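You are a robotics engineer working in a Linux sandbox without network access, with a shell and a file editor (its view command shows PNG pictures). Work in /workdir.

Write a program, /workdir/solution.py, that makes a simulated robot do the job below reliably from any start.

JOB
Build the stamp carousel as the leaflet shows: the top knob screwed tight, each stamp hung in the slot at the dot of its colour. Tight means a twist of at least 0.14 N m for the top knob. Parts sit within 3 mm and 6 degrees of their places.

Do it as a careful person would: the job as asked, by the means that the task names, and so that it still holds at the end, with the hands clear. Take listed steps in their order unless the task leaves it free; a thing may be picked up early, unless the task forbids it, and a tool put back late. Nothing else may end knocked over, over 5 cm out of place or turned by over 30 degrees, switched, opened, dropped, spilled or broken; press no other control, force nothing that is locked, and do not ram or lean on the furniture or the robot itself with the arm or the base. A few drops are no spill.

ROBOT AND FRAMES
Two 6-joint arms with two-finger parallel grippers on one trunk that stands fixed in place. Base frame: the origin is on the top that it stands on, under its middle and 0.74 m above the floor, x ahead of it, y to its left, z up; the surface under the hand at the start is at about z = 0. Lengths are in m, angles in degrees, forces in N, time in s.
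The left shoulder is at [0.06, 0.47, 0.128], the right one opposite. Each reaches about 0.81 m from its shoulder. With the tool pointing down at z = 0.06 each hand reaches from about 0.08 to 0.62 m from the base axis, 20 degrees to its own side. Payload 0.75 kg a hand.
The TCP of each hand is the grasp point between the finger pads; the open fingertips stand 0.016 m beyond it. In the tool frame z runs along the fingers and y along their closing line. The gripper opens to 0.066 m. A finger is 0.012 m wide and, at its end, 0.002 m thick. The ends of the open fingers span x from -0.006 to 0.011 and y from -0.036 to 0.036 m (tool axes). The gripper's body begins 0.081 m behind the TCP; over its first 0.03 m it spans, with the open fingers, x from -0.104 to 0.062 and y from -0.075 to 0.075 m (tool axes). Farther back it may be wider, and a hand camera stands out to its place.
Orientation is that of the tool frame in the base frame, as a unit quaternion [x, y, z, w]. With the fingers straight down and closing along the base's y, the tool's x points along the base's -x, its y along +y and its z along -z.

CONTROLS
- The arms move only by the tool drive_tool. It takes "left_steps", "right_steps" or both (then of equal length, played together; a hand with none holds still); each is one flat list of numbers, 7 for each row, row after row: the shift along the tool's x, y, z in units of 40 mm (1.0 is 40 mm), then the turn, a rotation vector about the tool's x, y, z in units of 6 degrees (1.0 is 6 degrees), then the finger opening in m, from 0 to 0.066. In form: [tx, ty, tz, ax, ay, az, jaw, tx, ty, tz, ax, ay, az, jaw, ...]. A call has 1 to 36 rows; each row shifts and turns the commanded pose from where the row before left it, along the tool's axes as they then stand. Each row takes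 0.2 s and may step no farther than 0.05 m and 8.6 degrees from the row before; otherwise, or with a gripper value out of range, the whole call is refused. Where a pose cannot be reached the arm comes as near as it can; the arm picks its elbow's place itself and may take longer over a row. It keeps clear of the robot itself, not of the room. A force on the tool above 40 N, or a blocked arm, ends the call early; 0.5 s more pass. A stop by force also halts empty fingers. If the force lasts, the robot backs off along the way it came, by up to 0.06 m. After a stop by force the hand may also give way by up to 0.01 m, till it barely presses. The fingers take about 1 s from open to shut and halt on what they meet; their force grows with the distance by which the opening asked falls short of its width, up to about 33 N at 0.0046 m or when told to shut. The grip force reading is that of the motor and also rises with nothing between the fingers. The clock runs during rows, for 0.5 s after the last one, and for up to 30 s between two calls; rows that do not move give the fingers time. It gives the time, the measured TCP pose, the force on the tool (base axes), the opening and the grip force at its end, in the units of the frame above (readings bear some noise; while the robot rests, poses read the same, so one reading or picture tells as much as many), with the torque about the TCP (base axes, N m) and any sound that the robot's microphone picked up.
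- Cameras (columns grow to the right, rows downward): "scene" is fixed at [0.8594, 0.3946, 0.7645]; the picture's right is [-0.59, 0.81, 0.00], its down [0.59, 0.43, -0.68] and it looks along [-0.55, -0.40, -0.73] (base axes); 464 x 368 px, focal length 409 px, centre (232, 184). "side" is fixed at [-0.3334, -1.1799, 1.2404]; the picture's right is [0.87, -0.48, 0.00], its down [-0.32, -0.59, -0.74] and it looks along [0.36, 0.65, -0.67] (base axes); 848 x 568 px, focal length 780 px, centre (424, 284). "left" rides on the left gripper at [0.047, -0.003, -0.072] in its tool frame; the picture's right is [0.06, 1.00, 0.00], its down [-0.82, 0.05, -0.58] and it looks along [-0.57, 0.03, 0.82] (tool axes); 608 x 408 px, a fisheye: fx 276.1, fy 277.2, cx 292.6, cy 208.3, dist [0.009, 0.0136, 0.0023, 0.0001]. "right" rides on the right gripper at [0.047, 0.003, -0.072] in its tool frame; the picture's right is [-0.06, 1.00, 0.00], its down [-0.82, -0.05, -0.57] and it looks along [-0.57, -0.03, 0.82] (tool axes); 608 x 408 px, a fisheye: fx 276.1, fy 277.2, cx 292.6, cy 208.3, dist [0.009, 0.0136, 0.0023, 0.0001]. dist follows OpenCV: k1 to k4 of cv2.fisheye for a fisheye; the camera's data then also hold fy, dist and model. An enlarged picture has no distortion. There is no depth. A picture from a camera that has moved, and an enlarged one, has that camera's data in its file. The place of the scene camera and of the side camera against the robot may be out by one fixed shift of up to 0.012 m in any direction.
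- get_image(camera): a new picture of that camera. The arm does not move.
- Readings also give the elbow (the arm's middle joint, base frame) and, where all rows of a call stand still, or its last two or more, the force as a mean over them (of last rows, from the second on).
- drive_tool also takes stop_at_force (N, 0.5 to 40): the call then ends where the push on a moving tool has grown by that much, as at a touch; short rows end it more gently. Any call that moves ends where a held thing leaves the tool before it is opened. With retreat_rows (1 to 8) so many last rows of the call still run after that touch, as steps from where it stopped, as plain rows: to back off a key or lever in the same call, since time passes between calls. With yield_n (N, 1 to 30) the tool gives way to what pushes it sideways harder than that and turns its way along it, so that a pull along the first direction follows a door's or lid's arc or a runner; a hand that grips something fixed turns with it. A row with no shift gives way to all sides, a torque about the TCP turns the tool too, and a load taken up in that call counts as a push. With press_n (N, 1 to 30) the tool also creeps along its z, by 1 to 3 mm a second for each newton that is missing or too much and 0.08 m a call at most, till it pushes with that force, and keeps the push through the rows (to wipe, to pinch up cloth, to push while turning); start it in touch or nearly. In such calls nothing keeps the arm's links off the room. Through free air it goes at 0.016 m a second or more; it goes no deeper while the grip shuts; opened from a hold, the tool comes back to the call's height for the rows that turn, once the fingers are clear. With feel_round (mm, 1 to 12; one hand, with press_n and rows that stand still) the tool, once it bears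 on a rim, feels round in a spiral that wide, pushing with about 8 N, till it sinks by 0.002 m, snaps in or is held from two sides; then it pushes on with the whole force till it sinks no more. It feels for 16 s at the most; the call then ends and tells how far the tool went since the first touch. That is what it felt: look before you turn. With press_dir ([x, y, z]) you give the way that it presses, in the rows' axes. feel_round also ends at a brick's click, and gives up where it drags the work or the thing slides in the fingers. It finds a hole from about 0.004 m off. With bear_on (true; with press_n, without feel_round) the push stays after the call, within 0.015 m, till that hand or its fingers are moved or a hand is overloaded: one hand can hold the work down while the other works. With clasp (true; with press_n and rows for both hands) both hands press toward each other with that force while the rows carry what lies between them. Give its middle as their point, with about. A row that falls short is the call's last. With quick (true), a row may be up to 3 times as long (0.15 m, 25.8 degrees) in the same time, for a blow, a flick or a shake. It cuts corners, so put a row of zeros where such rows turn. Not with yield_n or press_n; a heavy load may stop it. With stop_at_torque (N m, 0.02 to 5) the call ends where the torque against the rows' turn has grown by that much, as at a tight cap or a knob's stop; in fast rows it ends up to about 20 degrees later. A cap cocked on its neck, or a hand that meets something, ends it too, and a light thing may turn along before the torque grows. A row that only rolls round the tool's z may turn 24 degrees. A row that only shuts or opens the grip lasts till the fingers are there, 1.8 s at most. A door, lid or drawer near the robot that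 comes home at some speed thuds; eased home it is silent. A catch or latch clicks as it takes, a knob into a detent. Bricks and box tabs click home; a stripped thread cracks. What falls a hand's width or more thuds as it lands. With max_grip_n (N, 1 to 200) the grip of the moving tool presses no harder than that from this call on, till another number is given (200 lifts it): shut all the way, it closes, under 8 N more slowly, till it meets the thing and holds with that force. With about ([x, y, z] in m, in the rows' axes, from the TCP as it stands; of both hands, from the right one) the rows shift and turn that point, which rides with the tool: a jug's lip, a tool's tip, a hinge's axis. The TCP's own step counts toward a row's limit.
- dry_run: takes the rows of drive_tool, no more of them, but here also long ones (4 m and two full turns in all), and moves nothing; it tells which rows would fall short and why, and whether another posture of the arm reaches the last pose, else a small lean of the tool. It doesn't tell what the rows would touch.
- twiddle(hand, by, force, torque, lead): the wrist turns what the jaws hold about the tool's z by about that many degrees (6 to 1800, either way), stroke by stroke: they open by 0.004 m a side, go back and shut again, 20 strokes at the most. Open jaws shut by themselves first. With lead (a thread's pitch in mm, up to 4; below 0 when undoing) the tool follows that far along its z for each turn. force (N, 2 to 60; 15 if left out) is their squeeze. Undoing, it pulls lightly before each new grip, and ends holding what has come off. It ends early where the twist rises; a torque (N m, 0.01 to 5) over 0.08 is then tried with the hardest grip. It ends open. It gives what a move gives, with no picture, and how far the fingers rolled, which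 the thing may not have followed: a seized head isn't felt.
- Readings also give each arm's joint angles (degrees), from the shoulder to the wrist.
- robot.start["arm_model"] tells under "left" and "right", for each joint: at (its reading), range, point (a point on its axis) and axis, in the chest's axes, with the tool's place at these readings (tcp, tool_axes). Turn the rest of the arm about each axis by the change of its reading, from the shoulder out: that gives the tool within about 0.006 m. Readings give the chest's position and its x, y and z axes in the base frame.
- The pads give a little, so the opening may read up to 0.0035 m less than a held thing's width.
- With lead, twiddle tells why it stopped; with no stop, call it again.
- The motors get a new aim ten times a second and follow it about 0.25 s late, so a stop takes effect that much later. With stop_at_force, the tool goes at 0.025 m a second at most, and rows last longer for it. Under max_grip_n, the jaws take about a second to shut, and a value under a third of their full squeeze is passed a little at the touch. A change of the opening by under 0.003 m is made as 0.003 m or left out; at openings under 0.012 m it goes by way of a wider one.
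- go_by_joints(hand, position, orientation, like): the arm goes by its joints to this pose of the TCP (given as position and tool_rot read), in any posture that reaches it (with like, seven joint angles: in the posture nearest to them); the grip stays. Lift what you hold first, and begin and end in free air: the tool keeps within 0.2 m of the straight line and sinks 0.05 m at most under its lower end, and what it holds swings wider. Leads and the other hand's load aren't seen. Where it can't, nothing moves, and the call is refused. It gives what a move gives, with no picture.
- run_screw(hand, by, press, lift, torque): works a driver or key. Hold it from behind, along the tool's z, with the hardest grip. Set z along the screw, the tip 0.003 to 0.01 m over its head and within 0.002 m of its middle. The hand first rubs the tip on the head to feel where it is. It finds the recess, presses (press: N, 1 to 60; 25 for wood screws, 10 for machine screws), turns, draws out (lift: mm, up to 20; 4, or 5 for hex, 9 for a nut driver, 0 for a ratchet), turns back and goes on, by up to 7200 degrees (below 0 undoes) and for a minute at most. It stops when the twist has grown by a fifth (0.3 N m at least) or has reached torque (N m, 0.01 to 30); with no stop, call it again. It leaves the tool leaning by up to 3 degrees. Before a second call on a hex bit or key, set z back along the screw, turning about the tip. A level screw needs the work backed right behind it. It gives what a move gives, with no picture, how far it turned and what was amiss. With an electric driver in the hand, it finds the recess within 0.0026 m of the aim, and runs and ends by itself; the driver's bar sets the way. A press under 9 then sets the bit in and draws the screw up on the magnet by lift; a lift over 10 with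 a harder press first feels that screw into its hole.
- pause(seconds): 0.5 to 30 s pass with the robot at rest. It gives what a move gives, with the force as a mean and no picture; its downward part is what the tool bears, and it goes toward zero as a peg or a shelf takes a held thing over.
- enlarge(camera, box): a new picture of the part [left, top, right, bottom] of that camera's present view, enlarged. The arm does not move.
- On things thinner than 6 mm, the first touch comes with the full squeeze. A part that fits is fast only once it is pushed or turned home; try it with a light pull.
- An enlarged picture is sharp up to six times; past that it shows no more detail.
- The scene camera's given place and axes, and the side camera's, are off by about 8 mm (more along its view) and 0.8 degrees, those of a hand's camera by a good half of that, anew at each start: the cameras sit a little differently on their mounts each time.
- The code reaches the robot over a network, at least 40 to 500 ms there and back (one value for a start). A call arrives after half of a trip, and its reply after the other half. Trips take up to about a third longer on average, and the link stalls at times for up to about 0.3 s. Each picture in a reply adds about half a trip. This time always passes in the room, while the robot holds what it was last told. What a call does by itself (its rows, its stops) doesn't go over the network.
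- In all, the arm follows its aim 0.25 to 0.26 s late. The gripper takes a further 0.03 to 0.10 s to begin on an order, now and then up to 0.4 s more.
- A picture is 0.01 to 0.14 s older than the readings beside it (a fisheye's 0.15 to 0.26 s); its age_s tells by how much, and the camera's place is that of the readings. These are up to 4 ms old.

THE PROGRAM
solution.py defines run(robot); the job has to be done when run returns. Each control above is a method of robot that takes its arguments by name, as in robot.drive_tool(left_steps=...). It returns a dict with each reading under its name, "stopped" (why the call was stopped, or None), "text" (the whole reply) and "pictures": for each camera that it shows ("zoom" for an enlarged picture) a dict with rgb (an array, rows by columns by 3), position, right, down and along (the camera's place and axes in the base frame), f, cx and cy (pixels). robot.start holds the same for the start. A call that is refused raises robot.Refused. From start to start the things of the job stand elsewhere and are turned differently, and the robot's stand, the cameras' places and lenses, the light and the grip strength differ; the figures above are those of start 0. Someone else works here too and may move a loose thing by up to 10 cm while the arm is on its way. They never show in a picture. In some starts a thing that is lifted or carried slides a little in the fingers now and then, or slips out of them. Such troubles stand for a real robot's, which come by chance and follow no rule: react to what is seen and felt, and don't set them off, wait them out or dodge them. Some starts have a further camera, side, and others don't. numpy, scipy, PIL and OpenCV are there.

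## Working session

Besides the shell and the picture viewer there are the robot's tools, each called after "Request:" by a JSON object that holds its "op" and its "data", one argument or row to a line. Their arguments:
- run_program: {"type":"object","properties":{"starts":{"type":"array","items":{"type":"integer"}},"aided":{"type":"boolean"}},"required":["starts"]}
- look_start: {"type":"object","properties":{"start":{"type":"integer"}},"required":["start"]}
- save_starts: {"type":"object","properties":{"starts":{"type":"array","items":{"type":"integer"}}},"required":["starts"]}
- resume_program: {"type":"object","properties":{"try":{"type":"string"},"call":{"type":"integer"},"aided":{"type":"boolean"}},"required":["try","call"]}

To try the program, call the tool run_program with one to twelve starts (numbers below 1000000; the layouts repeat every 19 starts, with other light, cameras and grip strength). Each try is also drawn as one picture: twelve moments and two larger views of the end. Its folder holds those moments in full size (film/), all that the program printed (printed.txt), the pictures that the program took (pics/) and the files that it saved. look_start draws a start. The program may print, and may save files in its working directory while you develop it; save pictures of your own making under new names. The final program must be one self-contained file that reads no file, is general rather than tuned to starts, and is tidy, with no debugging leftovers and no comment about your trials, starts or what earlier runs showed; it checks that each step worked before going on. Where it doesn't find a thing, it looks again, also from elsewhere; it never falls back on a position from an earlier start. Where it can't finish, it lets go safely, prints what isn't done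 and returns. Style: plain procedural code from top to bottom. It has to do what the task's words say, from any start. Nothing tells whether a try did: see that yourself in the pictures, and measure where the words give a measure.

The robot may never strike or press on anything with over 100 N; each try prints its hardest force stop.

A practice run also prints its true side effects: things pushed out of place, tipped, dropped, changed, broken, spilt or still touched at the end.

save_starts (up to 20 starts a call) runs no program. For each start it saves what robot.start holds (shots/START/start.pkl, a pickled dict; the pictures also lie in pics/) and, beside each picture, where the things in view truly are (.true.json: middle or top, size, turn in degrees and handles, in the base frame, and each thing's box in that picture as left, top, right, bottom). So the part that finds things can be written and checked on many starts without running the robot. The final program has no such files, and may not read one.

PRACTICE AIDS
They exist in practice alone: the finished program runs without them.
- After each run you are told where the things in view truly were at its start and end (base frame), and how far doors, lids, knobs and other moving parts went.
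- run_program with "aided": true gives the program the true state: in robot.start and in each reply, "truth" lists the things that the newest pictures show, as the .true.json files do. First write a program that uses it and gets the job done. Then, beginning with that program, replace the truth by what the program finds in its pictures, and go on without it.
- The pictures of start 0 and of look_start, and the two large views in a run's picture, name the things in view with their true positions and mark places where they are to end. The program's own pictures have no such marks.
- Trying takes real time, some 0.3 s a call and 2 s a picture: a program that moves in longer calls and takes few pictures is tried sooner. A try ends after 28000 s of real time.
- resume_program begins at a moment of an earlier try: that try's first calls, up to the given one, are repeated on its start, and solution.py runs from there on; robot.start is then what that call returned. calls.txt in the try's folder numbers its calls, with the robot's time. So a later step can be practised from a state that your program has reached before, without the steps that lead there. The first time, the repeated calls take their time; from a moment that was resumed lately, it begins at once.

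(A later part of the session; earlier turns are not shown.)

Request:
{"op": "run_program", "data": {
  "starts": [2],
  "aided": true
}}

```text
start 2: the program ran to its end; ended at 3 s after 6 calls; force stops 0; side effects: none; picture: runs/002_start2/film.png
truly, at the start (base frame, m): carousel foot middle [0.365, 0.01, 0.083], turned -90.0 degrees; chrome column middle [0.452, 0.353, 0.01], turned 99.0 degrees; brass bearing middle [0.374, 0.396, 0.011], turned -66.0 degrees; slotted plate middle [0.343, 0.228, 0.02], turned -82.0 degrees; teal collar middle [0.261, 0.33, 0.018], turned -82.0 degrees; clip dish middle [0.448, -0.399, 0.018], turned -139.0 degrees; round stamp middle [0.4, -0.2, 0.04], turned -90.0 degrees; round stamp middle [0.32, -0.258, 0.04], turned -90.0 degrees; round stamp middle [0.428, -0.316, 0.04], turned 124.0 degrees; round stamp middle [0.32, -0.142, 0.04], turned -90.0 degrees; round stamp middle [0.32, -0.316, 0.04], turned -90.0 degrees; round stamp middle [0.438, -0.25, 0.04], turned 134.0 degrees; round stamp middle [0.32, -0.2, 0.04], turned -90.0 degrees; round stamp middle [0.4, -0.142, 0.04], turned -90.0 degrees; top knob middle [0.325, -0.372, 0.019], turned 60.0 degrees; stamp board middle [0.355, -0.27, 0.004], turned -90.0 degrees
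truly, at the end (base frame, m): carousel foot middle [0.365, 0.01, 0.083], turned -90.0 degrees; chrome column middle [0.452, 0.353, 0.01], turned 99.0 degrees; brass bearing middle [0.374, 0.396, 0.011], turned -66.0 degrees; slotted plate middle [0.343, 0.228, 0.02], turned -82.0 degrees; teal collar middle [0.261, 0.33, 0.018], turned -82.0 degrees; clip dish middle [0.448, -0.399, 0.018], turned -139.0 degrees; round stamp middle [0.4, -0.2, 0.04], turned -90.0 degrees; round stamp middle [0.32, -0.258, 0.04], turned -90.0 degrees; round stamp middle [0.428, -0.316, 0.04], turned 124.0 degrees; round stamp middle [0.32, -0.142, 0.04], turned -90.0 degrees; round stamp middle [0.32, -0.316, 0.04], turned -90.0 degrees; round stamp middle [0.438, -0.25, 0.04], turned 134.0 degrees; round stamp middle [0.32, -0.2, 0.04], turned -90.0 degrees; round stamp middle [0.4, -0.142, 0.04], turned -90.0 degrees; top knob middle [0.325, -0.372, 0.019], turned 60.0 degrees; stamp board middle [0.355, -0.27, 0.004], turned -90.0 degrees
, 0.019], 'size': [0.03, 0.03, 0.022], 'yaw': 60.0, 'tilt': 0, 'foot_top_z': [0.008, 0.03]}, {'name': 'stamp board', 'centre': [0.355, -0.27, 0.004], 'size': [0.3, 0.18, 0.008], 'yaw': -90.0, 'tilt': 0, 'foot_top_z': [0.0, 0.008]}]
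clock: 1.7
left_position: [0.2531, 0.4501, 0.2984]
left_tool_rot: [0.0, 1.0, 0.003, -0.001]
left_wrist_force: [5.4, -1.9, 3.7]
left_torque: [0.06, -0.26, 0.02]
left_gripper_width: 0.0659
left_finger_force: 0.0
left_joint angles: [6.2, -29.3, 0.0, 103.9, -0.3, 105.5, 6.1]
left_elbow: [-0.034, 0.4801, 0.419]
right_position: [0.3351, -0.2492, 0.2778]
right_tool_rot: [-0.002, 1.0, -0.003, -0.005]
right_wrist_force: [-1.7, -0.1, -1.4]
right_torque: [0.04, 0.0, 0.03]
right_gripper_width: 0.0659
right_finger_force: 0.1
right_joint angles: [38.7, 0.0, 0.0, 80.6, 0.0, 100.2, 38.5]
right_elbow: [0.106, -0.4331, 0.4279]
chest position: [-0.0001, -0.0001, 0.1279]
chest axes: [[1.0, 0.0001, 0.0], [-0.0001, 1.0, 0.0], [0.0, 0.0, 1.0]]
taken
2.03 times; it has an f, cx and cy of its own {'position': array([-0.2761,  0.5451,  1.1472]), 'right': array([-0.6421, -0.7666,  0.    ]), 'down': array([-0.6027,  0.5048, -0.6181]), 'along': array([ 0.4738, -0.3969, -0.7861]), 'f': 1582.9, 'cx': 635.0, 'cy': 454.4, 'age_s': 0.021, 'rgb': (568, 848, 3)}
clock: 3.4
left_position: [0.251, 0.4508, 0.2784]
left_tool_rot: [0.0, 1.0, 0.001, -0.007]
left_wrist_force: [5.4, -0.6, 5.4]
left_torque: [0.14, 0.28, 0.04]
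left_gripper_width: 0.0599
left_finger_force: 0.2
left_joint angles: [5.8, -30.1, 0.0, 108.4, 0.0, 102.5, 5.7]
left_elbow: [-0.0389, 0.48, 0.4171]
right_position: [0.3352, -0.2492, 0.2778]
right_tool_rot: [-0.002, 1.0, -0.003, -0.005]
right_wrist_force: [-1.6, -0.9, -1.6]
right_torque: [0.09, -0.05, -0.01]
right_gripper_width: 0.0659
right_finger_force: 0.3
right_joint angles: [38.7, 0.0, 0.0, 80.6, 0.0, 100.2, 38.5]
right_elbow: [0.106, -0.4331, 0.4279]
left joints allow a turn about the tool's z of: [180.0, -170.0]
chest position: [-0.0001, -0.0001, 0.1279]
chest axes: [[1.0, 0.0, 0.0], [0.0, 1.0, 0.0], [0.0, 0.0, 1.0]] [] ['stopped', 'text', 'clock', 'left_position', 'left_tool_rot', 'left_wrist_force', 'left_torque', 'left_gripper_width', 'left_finger_force', 'left_joint angles', 'left_elbow', 'right_position', 'right_tool_rot', 'right_wrist_force', 'right_torque', 'right_gripper_width', 'right_finger_force', 'right_joint angles', 'right_elbow', "left joints allow a turn about the tool's z of", 'chest position', 'chest axes', 'truth', 'pictures']
```

```bash
cd /workdir; ls -R runs/002_start2; cat runs/002_start2/calls.txt
```

```text
runs/002_start2:
calls.txt
film
film.png
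pics
printed.txt
solution.py

runs/002_start2/film:
00_0s.png
01_0s.png
02_0s.png
03_0s.png
04_0s.png
05_0s.png
06_3s.png
07_3s.png
08_3s.png
09_3s.png
10_3s.png
11_3s.png

runs/002_start2/pics:
000_left.json
000_left.png
000_right.json
000_right.png
000_scene.json
000_scene.png
000_side.json
000_side.png
002_side.json
002_side.png
003_zoom.json
003_zoom.png
004_zoom.json
004_zoom.png
005_zoom.json
005_zoom.png
1 1.7 s go_by_joints
2 1.8 s get_image
3 1.9 s enlarge
4 2.0 s enlarge
5 2.1 s enlarge
6 3.4 s drive_tool
```

View /workdir/runs/002_start2/pics/003_zoom.png

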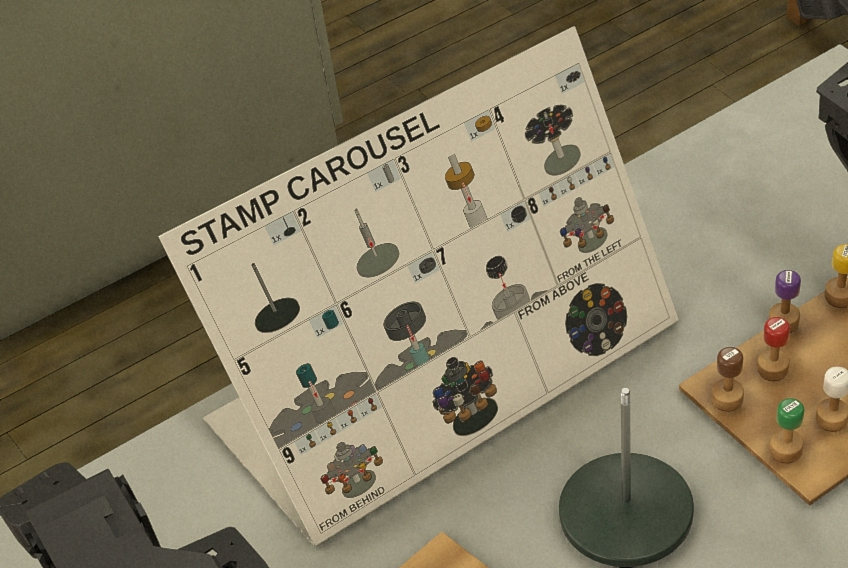

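View /workdir/runs/002_start2/pics/004_zoom.png

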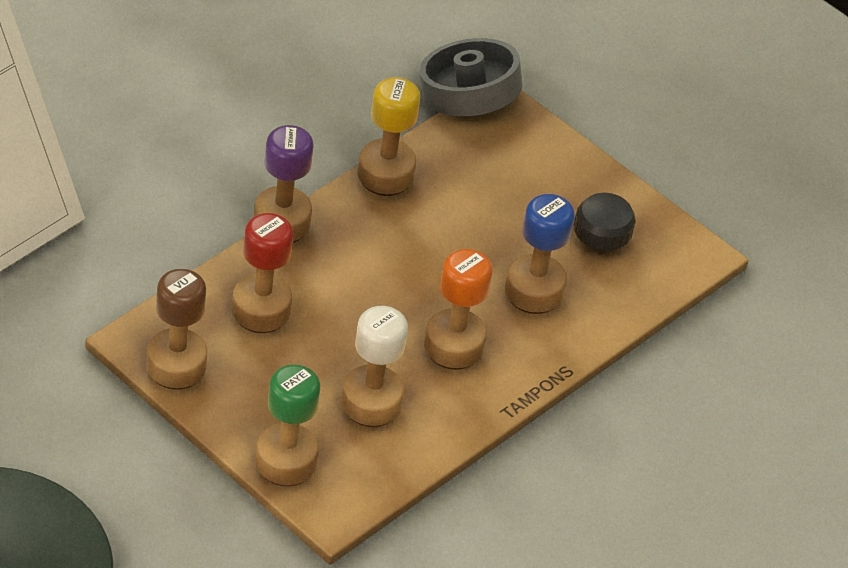

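View /workdir/runs/002_start2/pics/005_zoom.png

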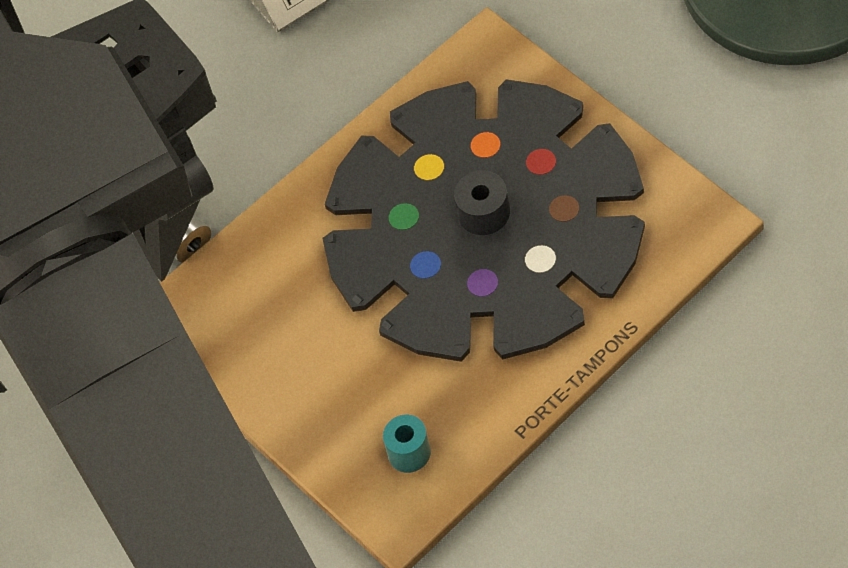

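View /workdir/runs/002_start2/film.png

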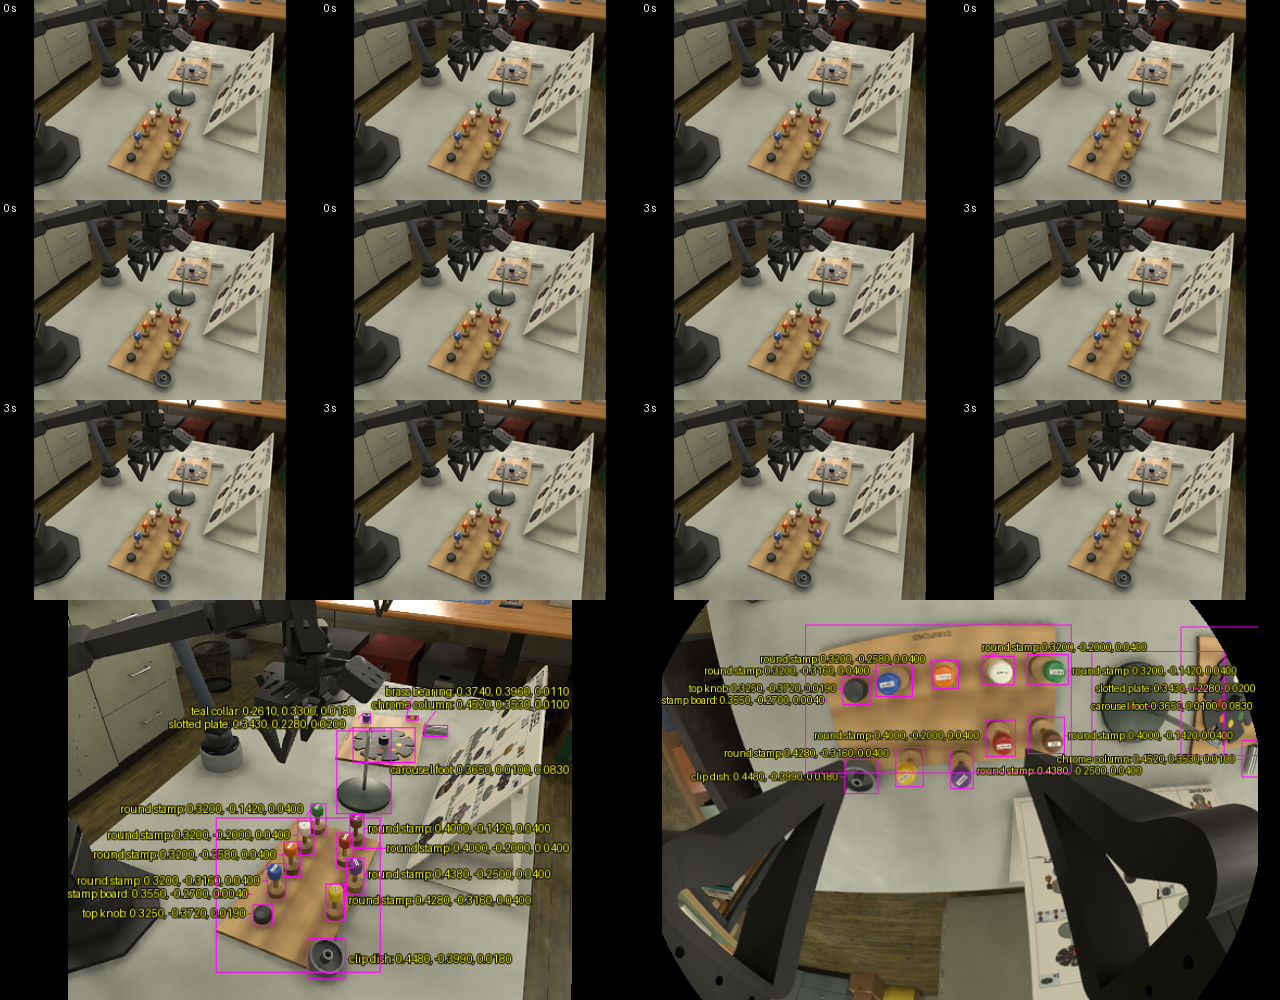

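```bash
cd /workdir; cat > solution.py <<'E'
import numpy as np, pickle
from scipy.spatial.transform import Rotation as Rot
def run(robot):
    s = robot.start
    r = robot.go_by_joints(hand='left', position=[0.2,0.6,0.3], orientation=[0,1,0,0])
    r = robot.enlarge(camera='side', box=[200,140,340,235])
    r = robot.enlarge(camera='side', box=[300,85,440,180])
    r = robot.enlarge(camera='side', box=[235,225,375,320])
    r = robot.enlarge(camera='side', box=[320,150,460,245])
    r = robot.enlarge(camera='side', box=[350,240,490,345])
    r = robot.enlarge(camera='side', box=[190,355,330,450])
E
```

```text
(no output)
```

Request:
{"op": "run_program", "data": {
  "starts": [2]
}}

```text
start 2: the program ran to its end; ended at 3 s after 7 calls; force stops 0; side effects: none; picture: runs/003_start2/film.png
truly, at the start (base frame, m): carousel foot middle [0.365, 0.01, 0.083], turned -90.0 degrees; chrome column middle [0.452, 0.353, 0.01], turned 99.0 degrees; brass bearing middle [0.374, 0.396, 0.011], turned -66.0 degrees; slotted plate middle [0.343, 0.228, 0.02], turned -82.0 degrees; teal collar middle [0.261, 0.33, 0.018], turned -82.0 degrees; clip dish middle [0.448, -0.399, 0.018], turned -139.0 degrees; round stamp middle [0.4, -0.2, 0.04], turned -90.0 degrees; round stamp middle [0.32, -0.258, 0.04], turned -90.0 degrees; round stamp middle [0.428, -0.316, 0.04], turned 124.0 degrees; round stamp middle [0.32, -0.142, 0.04], turned -90.0 degrees; round stamp middle [0.32, -0.316, 0.04], turned -90.0 degrees; round stamp middle [0.438, -0.25, 0.04], turned 134.0 degrees; round stamp middle [0.32, -0.2, 0.04], turned -90.0 degrees; round stamp middle [0.4, -0.142, 0.04], turned -90.0 degrees; top knob middle [0.325, -0.372, 0.019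], turned 60.0 degrees; stamp board middle [0.355, -0.27, 0.004], turned -90.0 degrees
truly, at the end (base frame, m): carousel foot middle [0.365, 0.01, 0.083], turned -90.0 degrees; chrome column middle [0.452, 0.353, 0.01], turned 99.0 degrees; brass bearing middle [0.374, 0.396, 0.011], turned -66.0 degrees; slotted plate middle [0.343, 0.228, 0.02], turned -82.0 degrees; teal collar middle [0.261, 0.33, 0.018], turned -82.0 degrees; clip dish middle [0.448, -0.399, 0.018], turned -139.0 degrees; round stamp middle [0.4, -0.2, 0.04], turned -90.0 degrees; round stamp middle [0.32, -0.258, 0.04], turned -90.0 degrees; round stamp middle [0.428, -0.316, 0.04], turned 124.0 degrees; round stamp middle [0.32, -0.142, 0.04], turned -90.0 degrees; round stamp middle [0.32, -0.316, 0.04], turned -90.0 degrees; round stamp middle [0.438, -0.25, 0.04], turned 134.0 degrees; round stamp middle [0.32, -0.2, 0.04], turned -90.0 degrees; round stamp middle [0.4, -0.142, 0.04], turned -90.0 degrees; top knob middle [0.325, -0.372, 0.019], turned 60.0 degrees; stamp board middle [0.355, -0.27, 0.004], turned -90.0 degrees
```

```bash
cd /workdir; python3 -c "
from PIL import Image
ims=[Image.open(f'runs/003_start2/pics/00{i}_zoom.png') for i in range(2,8)]
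W=Image.new('RGB',(1696,1136))
for k,i in enumerate([0,1,2,3]): W.paste(ims[i],((k%2)*848,(k//2)*568))
W.save('pics/a.png')
W=Image.new('RGB',(1696,568))
for k,i in enumerate([4,5]): W.paste(ims[i],((k%2)*848,(k//2)*568))
W.save('pics/b.png')
"
```

```text
(no output)
```

View /workdir/pics/a.png

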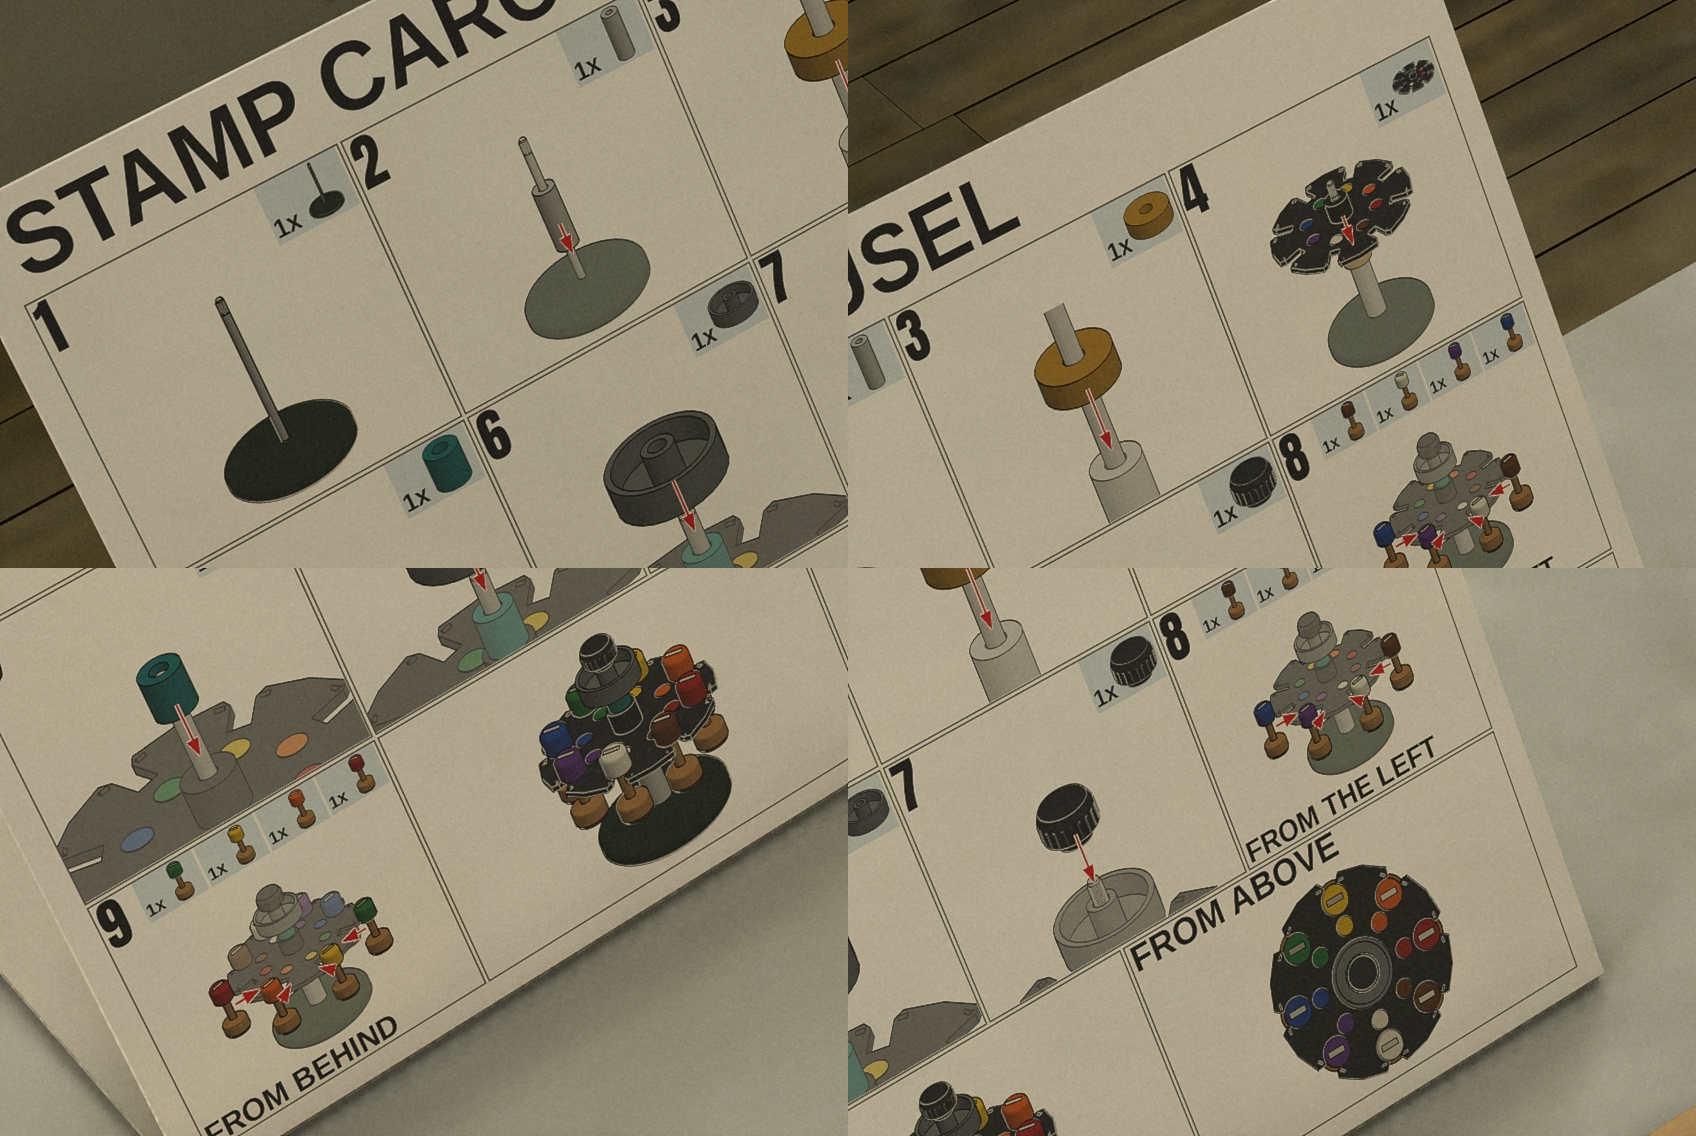

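View /workdir/pics/b.png

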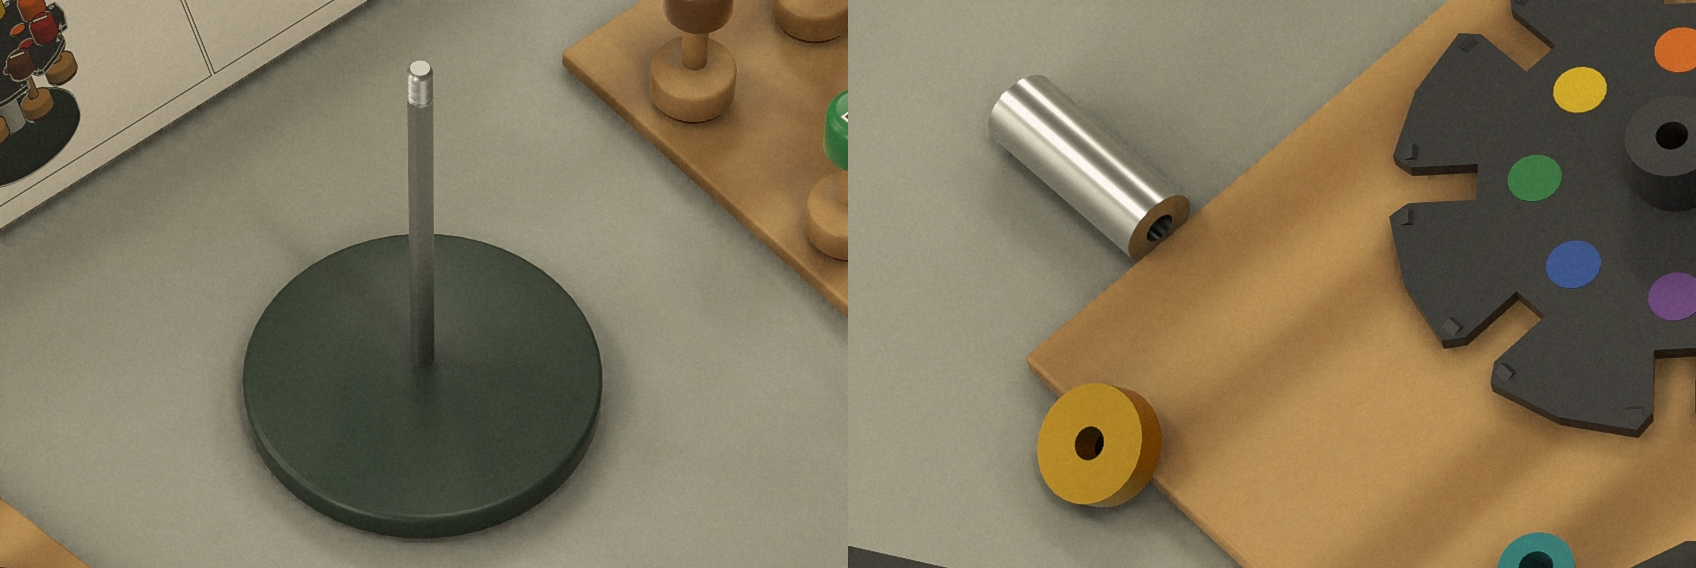

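```bash
cd /workdir; cat > solution.py <<'E'
import numpy as np, pickle
from scipy.spatial.transform import Rotation as Rot
def run(robot):
    log=[]
    def show(tag,r,h='left'):
        print(tag, r['clock'], r[h+'_position'], r[h+'_tool_rot'], r[h+'_joint angles'], r[h+'_wrist_force'], r['stopped'])
    r = robot.go_by_joints(hand='left', position=[0.35,0.05,0.22], orientation=[0,1,0,0]); show('gbj',r)
    def d(x,y,z,n=1,j=0.066,ax=0,ay=0,az=0):
        return robot.drive_tool(left_steps=[x/40,y/40,z/40,ax/6,ay/6,az/6,j]*n)
    show('zero',d(0,0,0)); show('zero',d(0,0,0))
    for i in range(6): show('x+1',d(1,0,0))
    for i in range(10): show('x-1',d(-1,0,0))
    for i in range(6): show('y+1',d(0,1,0))
    for i in range(10): show('y-1',d(0,-1,0))
    for i in range(6): show('z+1',d(0,0,1))
    for i in range(10): show('z-1',d(0,0,-1))
    show('pause',robot.pause(seconds=3))
    r=robot.dry_run(left_steps=[0,0,2,0,0,0,0.06, 10,0,0,0,0,0,0.06]); print(r['text'], list(r))
    r = robot.go_by_joints(hand='left', position=[0.33,0.08,0.25], orientation=[0,1,0,0]); show('gbj',r)
    r = robot.enlarge(camera='side', box=[290,120,490,300])
    r = robot.enlarge(camera='scene', box=[130,0,330,160])
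    r = robot.go_by_joints(hand='left', position=[0.33,0.08,0.25], orientation=list((Rot.from_euler('z',-90,degrees=True)*Rot.from_quat([0,1,0,0])).as_quat())); show('gbj',r)
    r = robot.enlarge(camera='side', box=[290,120,490,300])
    r = robot.enlarge(camera='scene', box=[130,0,330,160])
    r = robot.get_image(camera='left')
    r = robot.enlarge(camera='left', box=[150,110,450,310])
    print({k:(v.shape if k=='rgb' else v) for k,v in r['pictures']['zoom'].items()}, r['text'])
    d(0,0,0,j=0.02)
    r = robot.get_image(camera='left')
    print({k:(v.shape if k=='rgb' else v) for k,v in r['pictures']['left'].items()}, r['text'], list(r))
    r = robot.enlarge(camera='left', box=[220,150,370,250])
    print({k:(v.shape if k=='rgb' else v) for k,v in r['pictures']['zoom'].items()}, r['text'])
    r = robot.enlarge(camera='left', box=[20,50,170,150])
    print({k:(v.shape if k=='rgb' else v) for k,v in r['pictures']['zoom'].items()}, r['text'])
E
```

```text
(no output)
```

Request:
{"op": "run_program", "data": {
  "starts": [2]
}}

```text
start 2: the program ran to its end; ended at 49 s after 65 calls; force stops 0; side effects: none; picture: runs/004_start2/film.png
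truly, at the start (base frame, m): carousel foot middle [0.365, 0.01, 0.083], turned -90.0 degrees; chrome column middle [0.452, 0.353, 0.01], turned 99.0 degrees; brass bearing middle [0.374, 0.396, 0.011], turned -66.0 degrees; slotted plate middle [0.343, 0.228, 0.02], turned -82.0 degrees; teal collar middle [0.261, 0.33, 0.018], turned -82.0 degrees; clip dish middle [0.448, -0.399, 0.018], turned -139.0 degrees; round stamp middle [0.4, -0.2, 0.04], turned -90.0 degrees; round stamp middle [0.32, -0.258, 0.04], turned -90.0 degrees; round stamp middle [0.428, -0.316, 0.04], turned 124.0 degrees; round stamp middle [0.32, -0.142, 0.04], turned -90.0 degrees; round stamp middle [0.32, -0.316, 0.04], turned -90.0 degrees; round stamp middle [0.438, -0.25, 0.04], turned 134.0 degrees; round stamp middle [0.32, -0.2, 0.04], turned -90.0 degrees; round stamp middle [0.4, -0.142, 0.04], turned -90.0 degrees; top knob middle [0.325, -0.372, 0.019], turned 60.0 degrees; stamp board middle [0.355, -0.27, 0.004], turned -90.0 degrees
truly, at the end (base frame, m): carousel foot middle [0.436, 0.069, 0.083], turned -89.0 degrees; chrome column middle [0.452, 0.353, 0.01], turned 99.0 degrees; brass bearing middle [0.374, 0.396, 0.011], turned -66.0 degrees; slotted plate middle [0.343, 0.228, 0.02], turned -82.0 degrees; teal collar middle [0.261, 0.33, 0.018], turned -82.0 degrees; clip dish middle [0.448, -0.399, 0.018], turned -139.0 degrees; round stamp middle [0.4, -0.2, 0.04], turned -90.0 degrees; round stamp middle [0.32, -0.258, 0.04], turned -90.0 degrees; round stamp middle [0.428, -0.316, 0.04], turned 124.0 degrees; round stamp middle [0.32, -0.142, 0.04], turned -90.0 degrees; round stamp middle [0.32, -0.316, 0.04], turned -90.0 degrees; round stamp middle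 [0.438, -0.25, 0.04], turned 134.0 degrees; round stamp middle [0.32, -0.2, 0.04], turned -90.0 degrees; round stamp middle [0.4, -0.142, 0.04], turned -90.0 degrees; top knob middle [0.325, -0.372, 0.019], turned 60.0 degrees; stamp board middle [0.355, -0.27, 0.004], turned -90.0 degrees
0.2104] [0.0, 1.0, 0.009, -0.004] [55.2, 37.9, 0.0, 36.3, -0.1, 107.0, 55.1] [-5.7, 8.6, -6.1] None
z-1 37.7 [0.3545, 0.0472, 0.2108] [0.0, 1.0, 0.01, -0.005] [55.2, 37.9, 0.0, 36.1, -0.1, 107.3, 55.1] [-8.9, 11.7, -7.1] None
z-1 38.5 [0.3548, 0.0465, 0.2137] [0.0, 1.0, 0.008, -0.004] [55.2, 38.4, 0.0, 34.7, -0.1, 108.0, 55.1] [-10.0, 14.1, -7.8] None
z-1 39.3 [0.355, 0.046, 0.216] [0.0, 1.0, 0.008, -0.003] [55.2, 38.6, 0.0, 33.8, -0.1, 108.5, 55.1] [-10.9, 14.4, -9.0] None
z-1 40.0 [0.355, 0.046, 0.216] [0.0, 1.0, 0.007, -0.003] [55.2, 38.6, 0.0, 33.8, -0.1, 108.6, 55.1] [-10.4, 14.6, -8.0] None
pause 43.6 [0.355, 0.046, 0.216] [0.0, 1.0, 0.007, -0.003] [55.2, 38.6, 0.0, 33.8, -0.1, 108.6, 55.1] [-10.0, 14.8, -7.7] None
left hand would fall short: row 2 (row 2: the arm would meet the robot's body; short by 0.062 m and 0.0 degrees; no clear posture reaches the last pose from here) ['stopped', 'text', 'left hand would fall short', 'pictures']
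gbj 44.8 [0.333, 0.0782, 0.2345] [0.0, 1.0, 0.015, -0.009] [55.2, 27.7, 0.0, 49.1, -0.1, 105.1, 55.1] [9.7, -13.9, 6.8] None
gbj 47.1 [0.3323, 0.0778, 0.2339] [0.705, 0.709, 0.004, -0.017] [55.3, 27.7, 0.0, 49.3, -0.1, 105.1, -34.5] [6.2, -6.0, 0.4] None
{'position': array([0.331 , 0.1238, 0.3065]), 'right': array([ 0.998 ,  0.0622, -0.0151]), 'down': array([ 0.0603, -0.8343,  0.5479]), 'along': array([ 0.0215, -0.5478, -0.8363]), 'f': 480.7, 'cx': 285.6, 'cy': 300.0, 'age_s': 0.175, 'rgb': (608, 608, 3)} 1.74 times; it has an f, cx and cy of its own
{'position': array([0.3309, 0.1237, 0.3065]), 'right': array([ 0.998 ,  0.0619, -0.0161]), 'down': array([ 0.0606, -0.834 ,  0.5484]), 'along': array([ 0.0205, -0.5483, -0.836 ]), 'f': 276.1, 'cx': 292.6, 'cy': 208.3, 'fy': 277.2, 'dist': array([0.009 , 0.0136, 0.0023, 0.0001]), 'model': 'fisheye', 'age_s': 0.18, 'rgb': (408, 608, 3)} taken ['stopped', 'text', 'taken', 'pictures']
{'position': array([0.3309, 0.1237, 0.3065]), 'right': array([ 0.998 ,  0.0619, -0.0161]), 'down': array([ 0.0606, -0.834 ,  0.5484]), 'along': array([ 0.0205, -0.5483, -0.836 ]), 'f': 1076.1, 'cx': 293.7, 'cy': 338.1, 'age_s': 0.18, 'rgb': (608, 608, 3)} 3.90 times; it has an f, cx and cy of its own
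{'position': array([0.3309, 0.1237, 0.3065]), 'right': array([ 0.998 ,  0.0619, -0.0161]), 'down': array([ 0.0606, -0.834 ,  0.5484]), 'along': array([ 0.0205, -0.5483, -0.836 ]), 'f': 496.0, 'cx': 846.9, 'cy': 605.4, 'age_s': 0.18, 'rgb': (608, 608, 3)} 1.80 times; it has an f, cx and cy of its own
```

```bash
cd /workdir; cat runs/004_start2/printed.txt; ls runs/004_start2/pics
```

```text
gbj 1.1 [0.35, 0.0514, 0.2119] [0.002, 1.0, 0.009, -0.004] [55.4, 35.4, 0.0, 40.5, -0.1, 105.3, 55.1] [-9.3, 13.6, -7.3] None
zero 1.9 [0.3501, 0.0512, 0.2121] [0.002, 1.0, 0.008, -0.004] [55.4, 35.4, 0.0, 40.3, -0.1, 105.3, 55.1] [-10.3, 13.9, -7.8] None
zero 2.7 [0.3501, 0.0512, 0.2121] [0.002, 1.0, 0.008, -0.004] [55.4, 35.4, 0.0, 40.3, -0.1, 105.3, 55.1] [-10.3, 13.7, -9.2] None
x+1 3.5 [0.3501, 0.0512, 0.2121] [0.001, 1.0, 0.008, -0.004] [55.4, 35.4, 0.0, 40.4, -0.1, 105.3, 55.2] [-7.6, 9.3, -5.0] None
x+1 4.2 [0.3501, 0.0512, 0.212] [0.0, 1.0, 0.008, -0.004] [55.4, 35.4, 0.0, 40.4, -0.1, 105.2, 55.2] [4.3, -5.6, 5.3] None
x+1 5.0 [0.3489, 0.0508, 0.2113] [0.001, 1.0, 0.009, -0.004] [55.5, 35.4, 0.0, 40.6, -0.1, 105.2, 55.3] [5.6, -8.0, 5.6] None
x+1 5.8 [0.3481, 0.05, 0.2096] [0.001, 1.0, 0.01, -0.005] [55.6, 35.3, 0.0, 41.0, -0.1, 104.9, 55.5] [6.4, -8.8, 5.1] None
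x+1 6.5 [0.348, 0.0504, 0.2074] [0.001, 1.0, 0.011, -0.006] [55.6, 35.3, 0.0, 41.4, -0.1, 104.7, 55.5] [8.0, -11.3, 6.2] None
x+1 7.3 [0.3469, 0.0495, 0.2072] [0.001, 1.0, 0.011, -0.006] [55.7, 35.3, 0.0, 41.5, -0.1, 104.7, 55.6] [3.7, -3.9, 0.3] None
x-1 8.1 [0.3468, 0.0495, 0.2071] [0.0, 1.0, 0.011, -0.006] [55.7, 35.3, 0.0, 41.5, -0.1, 104.7, 55.6] [9.1, -12.0, 6.1] None
x-1 8.9 [0.3468, 0.0495, 0.2071] [0.0, 1.0, 0.011, -0.006] [55.7, 35.3, 0.0, 41.5, -0.1, 104.7, 55.6] [5.8, -9.3, 4.9] None
x-1 9.6 [0.3469, 0.0494, 0.2072] [0.0, 1.0, 0.011, -0.006] [55.7, 35.4, 0.0, 41.4, -0.1, 104.7, 55.6] [-4.1, 6.1, -4.4] None
x-1 10.4 [0.3469, 0.0494, 0.2072] [0.0, 1.0, 0.011, -0.006] [55.7, 35.4, 0.0, 41.4, -0.1, 104.7, 55.6] [-3.7, 5.6, -4.5] None
x-1 11.2 [0.3472, 0.0497, 0.2072] [0.0, 1.0, 0.011, -0.006] [55.7, 35.4, 0.0, 41.4, -0.1, 104.8, 55.6] [-6.0, 9.8, -5.8] None
x-1 11.9 [0.3484, 0.0503, 0.2121] [0.0, 1.0, 0.009, -0.004] [55.5, 35.4, 0.0, 40.4, -0.1, 105.3, 55.5] [-9.7, 13.4, -7.8] None
x-1 12.8 [0.3497, 0.0507, 0.2121] [0.0, 1.0, 0.008, -0.004] [55.4, 35.5, 0.0, 40.2, -0.1, 105.4, 55.3] [-9.3, 12.2, -8.0] None
x-1 13.6 [0.3504, 0.0501, 0.2121] [0.0, 1.0, 0.008, -0.004] [55.4, 35.8, 0.0, 39.7, -0.1, 105.6, 55.3] [-10.4, 13.6, -7.0] None
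x-1 14.4 [0.352, 0.0497, 0.2121] [0.0, 1.0, 0.008, -0.004] [55.3, 36.3, 0.0, 38.8, -0.1, 105.9, 55.2] [-8.8, 14.0, -7.7] None
x-1 15.1 [0.3532, 0.05, 0.212] [0.0, 1.0, 0.008, -0.004] [55.1, 36.4, 0.0, 38.6, -0.1, 106.0, 55.1] [-9.6, 14.3, -7.4] None
y+1 15.9 [0.3533, 0.0501, 0.212] [0.0, 1.0, 0.008, -0.004] [55.1, 36.4, 0.0, 38.6, -0.1, 106.0, 55.0] [-3.1, 3.2, -1.1] None
y+1 16.7 [0.3536, 0.0506, 0.2114] [0.0, 1.0, 0.009, -0.004] [55.1, 36.4, 0.0, 38.8, -0.1, 105.9, 55.0] [2.2, -3.2, 0.7] None
y+1 17.4 [0.3548, 0.0516, 0.2108] [0.0, 1.0, 0.01, -0.005] [54.9, 36.4, 0.0, 38.9, -0.1, 105.9, 54.8] [5.2, -8.4, 6.2] None
y+1 18.2 [0.3544, 0.052, 0.2054] [0.0, 1.0, 0.013, -0.008] [54.9, 36.3, 0.0, 40.1, -0.1, 105.4, 54.8] [9.9, -12.9, 6.6] None
y+1 19.0 [0.3541, 0.0535, 0.2023] [0.0, 1.0, 0.016, -0.009] [54.8, 36.2, 0.0, 40.9, -0.1, 105.1, 54.7] [12.1, -17.8, 5.9] None
y+1 19.8 [0.354, 0.0538, 0.2022] [0.0, 1.0, 0.016, -0.009] [54.8, 36.0, 0.0, 41.2, -0.1, 105.0, 54.7] [11.5, -16.8, 6.3] None
y-1 20.5 [0.354, 0.0538, 0.2022] [0.0, 1.0, 0.016, -0.009] [54.8, 36.0, 0.0, 41.2, -0.1, 104.9, 54.7] [6.7, -11.5, 2.3] None
y-1 21.3 [0.3542, 0.0535, 0.2021] [0.0, 1.0, 0.016, -0.009] [54.8, 36.0, 0.0, 41.2, -0.1, 104.8, 54.7] [9.6, -16.2, 6.4] None
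y-1 22.1 [0.3548, 0.0532, 0.2055] [0.0, 1.0, 0.013, -0.008] [54.8, 36.1, 0.0, 40.4, -0.1, 105.3, 54.7] [-5.1, 8.1, -5.4] None
y-1 22.9 [0.3547, 0.0529, 0.207] [0.0, 1.0, 0.012, -0.007] [54.8, 36.1, 0.0, 40.2, -0.1, 105.3, 54.7] [-6.5, 9.2, -7.2] None
y-1 23.6 [0.3553, 0.0522, 0.2099] [0.0, 1.0, 0.009, -0.004] [54.8, 36.1, 0.0, 39.5, -0.1, 105.6, 54.7] [-9.4, 13.2, -7.1] None
y-1 24.4 [0.3548, 0.0514, 0.2121] [0.0, 1.0, 0.008, -0.004] [54.9, 36.4, 0.0, 38.7, -0.1, 106.0, 54.8] [-10.2, 14.3, -7.2] None
y-1 25.2 [0.3545, 0.0509, 0.2113] [0.0, 1.0, 0.009, -0.004] [55.0, 36.5, 0.0, 38.6, -0.1, 106.0, 54.9] [-9.6, 14.1, -7.1] None
y-1 25.9 [0.3554, 0.0495, 0.2118] [0.0, 1.0, 0.008, -0.004] [55.0, 36.9, 0.0, 37.8, -0.1, 106.3, 54.9] [-10.3, 14.4, -8.4] None
y-1 26.9 [0.3555, 0.048, 0.2123] [0.0, 1.0, 0.008, -0.004] [55.0, 37.6, 0.0, 36.5, -0.1, 107.0, 54.9] [-7.7, 12.8, -6.2] None
y-1 27.7 [0.3556, 0.0473, 0.212] [0.0, 1.0, 0.008, -0.004] [55.1, 37.9, 0.0, 35.9, -0.1, 107.2, 55.0] [-10.1, 15.7, -7.6] None
z+1 28.5 [0.3552, 0.0471, 0.212] [0.0, 1.0, 0.008, -0.004] [55.1, 37.9, 0.0, 35.9, -0.1, 107.2, 55.0] [-1.3, 3.3, 0.0] None
z+1 29.2 [0.3555, 0.0466, 0.2123] [0.0, 1.0, 0.007, -0.003] [55.1, 37.9, 0.0, 35.9, -0.1, 107.0, 55.0] [3.8, -3.7, 4.3] None
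z+1 30.0 [0.3556, 0.0463, 0.2077] [0.0, 1.0, 0.009, -0.004] [55.1, 37.8, 0.0, 36.9, -0.1, 106.4, 55.0] [5.9, -8.4, 5.0] None
z+1 30.8 [0.3553, 0.0466, 0.2016] [0.0, 1.0, 0.012, -0.007] [55.1, 37.8, 0.0, 38.2, -0.1, 105.7, 55.1] [9.4, -11.9, 5.9] None
z+1 31.6 [0.3553, 0.0466, 0.2014] [0.0, 1.0, 0.012, -0.007] [55.1, 37.8, 0.0, 38.2, -0.1, 105.7, 55.1] [9.0, -12.6, 5.4] None
z+1 32.3 [0.3552, 0.0465, 0.2014] [0.0, 1.0, 0.012, -0.007] [55.2, 37.8, 0.0, 38.2, -0.1, 105.7, 55.1] [6.5, -8.8, 4.8] None
z-1 33.1 [0.3552, 0.0465, 0.2014] [0.0, 1.0, 0.012, -0.007] [55.2, 37.8, 0.0, 38.2, -0.1, 105.7, 55.1] [6.3, -9.0, 3.9] None
z-1 33.9 [0.3552, 0.0465, 0.2015] [0.0, 1.0, 0.012, -0.007] [55.2, 37.8, 0.0, 38.1, -0.1, 105.7, 55.1] [0.0, -0.2, -1.8] None
z-1 34.6 [0.3549, 0.0467, 0.2015] [0.0, 1.0, 0.013, -0.008] [55.2, 37.8, 0.0, 38.1, -0.1, 105.9, 55.1] [-3.3, 6.9, -6.2] None
z-1 35.4 [0.3548, 0.0464, 0.2073] [0.0, 1.0, 0.01, -0.005] [55.2, 37.9, 0.0, 36.9, -0.1, 106.6, 55.1] [-8.7, 12.4, -7.2] None
z-1 36.2 [0.3551, 0.0465, 0.2103] [0.0, 1.0, 0.009, -0.004] [55.2, 37.9, 0.0, 36.2, -0.1, 107.0, 55.1] [-9.3, 12.8, -5.8] None
z-1 37.0 [0.355, 0.0466, 0.2104] [0.0, 1.0, 0.009, -0.004] [55.2, 37.9, 0.0, 36.3, -0.1, 107.0, 55.1] [-5.7, 8.6, -6.1] None
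z-1 37.7 [0.3545, 0.0472, 0.2108] [0.0, 1.0, 0.01, -0.005] [55.2, 37.9, 0.0, 36.1, -0.1, 107.3, 55.1] [-8.9, 11.7, -7.1] None
z-1 38.5 [0.3548, 0.0465, 0.2137] [0.0, 1.0, 0.008, -0.004] [55.2, 38.4, 0.0, 34.7, -0.1, 108.0, 55.1] [-10.0, 14.1, -7.8] None
z-1 39.3 [0.355, 0.046, 0.216] [0.0, 1.0, 0.008, -0.003] [55.2, 38.6, 0.0, 33.8, -0.1, 108.5, 55.1] [-10.9, 14.4, -9.0] None
z-1 40.0 [0.355, 0.046, 0.216] [0.0, 1.0, 0.007, -0.003] [55.2, 38.6, 0.0, 33.8, -0.1, 108.6, 55.1] [-10.4, 14.6, -8.0] None
pause 43.6 [0.355, 0.046, 0.216] [0.0, 1.0, 0.007, -0.003] [55.2, 38.6, 0.0, 33.8, -0.1, 108.6, 55.1] [-10.0, 14.8, -7.7] None
left hand would fall short: row 2 (row 2: the arm would meet the robot's body; short by 0.062 m and 0.0 degrees; no clear posture reaches the last pose from here) ['stopped', 'text', 'left hand would fall short', 'pictures']
gbj 44.8 [0.333, 0.0782, 0.2345] [0.0, 1.0, 0.015, -0.009] [55.2, 27.7, 0.0, 49.1, -0.1, 105.1, 55.1] [9.7, -13.9, 6.8] None
gbj 47.1 [0.3323, 0.0778, 0.2339] [0.705, 0.709, 0.004, -0.017] [55.3, 27.7, 0.0, 49.3, -0.1, 105.1, -34.5] [6.2, -6.0, 0.4] None
{'position': array([0.331 , 0.1238, 0.3065]), 'right': array([ 0.998 ,  0.0622, -0.0151]), 'down': array([ 0.0603, -0.8343,  0.5479]), 'along': array([ 0.0215, -0.5478, -0.8363]), 'f': 480.7, 'cx': 285.6, 'cy': 300.0, 'age_s': 0.175, 'rgb': (608, 608, 3)} 1.74 times; it has an f, cx and cy of its own
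{'position': array([0.3309, 0.1237, 0.3065]), 'right': array([ 0.998 ,  0.0619, -0.0161]), 'down': array([ 0.0606, -0.834 ,  0.5484]), 'along': array([ 0.0205, -0.5483, -0.836 ]), 'f': 276.1, 'cx': 292.6, 'cy': 208.3, 'fy': 277.2, 'dist': array([0.009 , 0.0136, 0.0023, 0.0001]), 'model': 'fisheye', 'age_s': 0.18, 'rgb': (408, 608, 3)} taken ['stopped', 'text', 'taken', 'pictures']
{'position': array([0.3309, 0.1237, 0.3065]), 'right': array([ 0.998 ,  0.0619, -0.0161]), 'down': array([ 0.0606, -0.834 ,  0.5484]), 'along': array([ 0.0205, -0.5483, -0.836 ]), 'f': 1076.1, 'cx': 293.7, 'cy': 338.1, 'age_s': 0.18, 'rgb': (608, 608, 3)} 3.90 times; it has an f, cx and cy of its own
{'position': array([0.3309, 0.1237, 0.3065]), 'right': array([ 0.998 ,  0.0619, -0.0161]), 'down': array([ 0.0606, -0.834 ,  0.5484]), 'along': array([ 0.0205, -0.5483, -0.836 ]), 'f': 496.0, 'cx': 846.9, 'cy': 605.4, 'age_s': 0.18, 'rgb': (608, 608, 3)} 1.80 times; it has an f, cx and cy of its own
000_left.json
000_left.png
000_right.json
000_right.png
000_scene.json
000_scene.png
000_side.json
000_side.png
063_zoom.json
063_zoom.png
064_zoom.json
064_zoom.png
066_zoom.json
066_zoom.png
067_zoom.json
067_zoom.png
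068_left.json
068_left.png
069_zoom.json
069_zoom.png
072_left.json
072_left.png
073_zoom.json
073_zoom.png
074_zoom.json
074_zoom.png
```

```bash
cd /workdir; cat > mont.py <<'E'
import sys
from PIL import Image
def mont(files,out,cols=2,w=None):
    ims=[Image.open(f).convert('RGB') if isinstance(f,str) else Image.fromarray(f) for f in files]
    if w: ims=[i.resize((w,int(i.height*w/i.width)),Image.LANCZOS) for i in ims]
    cw=max(i.width for i in ims); ch=max(i.height for i in ims)
    W=Image.new('RGB',(cw*min(cols,len(ims)),ch*((len(ims)+cols-1)//cols)))
    for k,i in enumerate(ims): W.paste(i,((k%cols)*cw,(k//cols)*ch))
    W.save(out)
if __name__=='__main__':
    mont(sys.argv[4:],sys.argv[1],int(sys.argv[2]),int(sys.argv[3]))
E
p=runs/004_start2/pics; python3 mont.py pics/a.png 2 700 $p/063_zoom.png $p/066_zoom.png $p/064_zoom.png $p/067_zoom.png; python3 mont.py pics/b.png 2 0 $p/068_left.png $p/072_left.png $p/069_zoom.png $p/073_zoom.png
```

```text
(no output)
```

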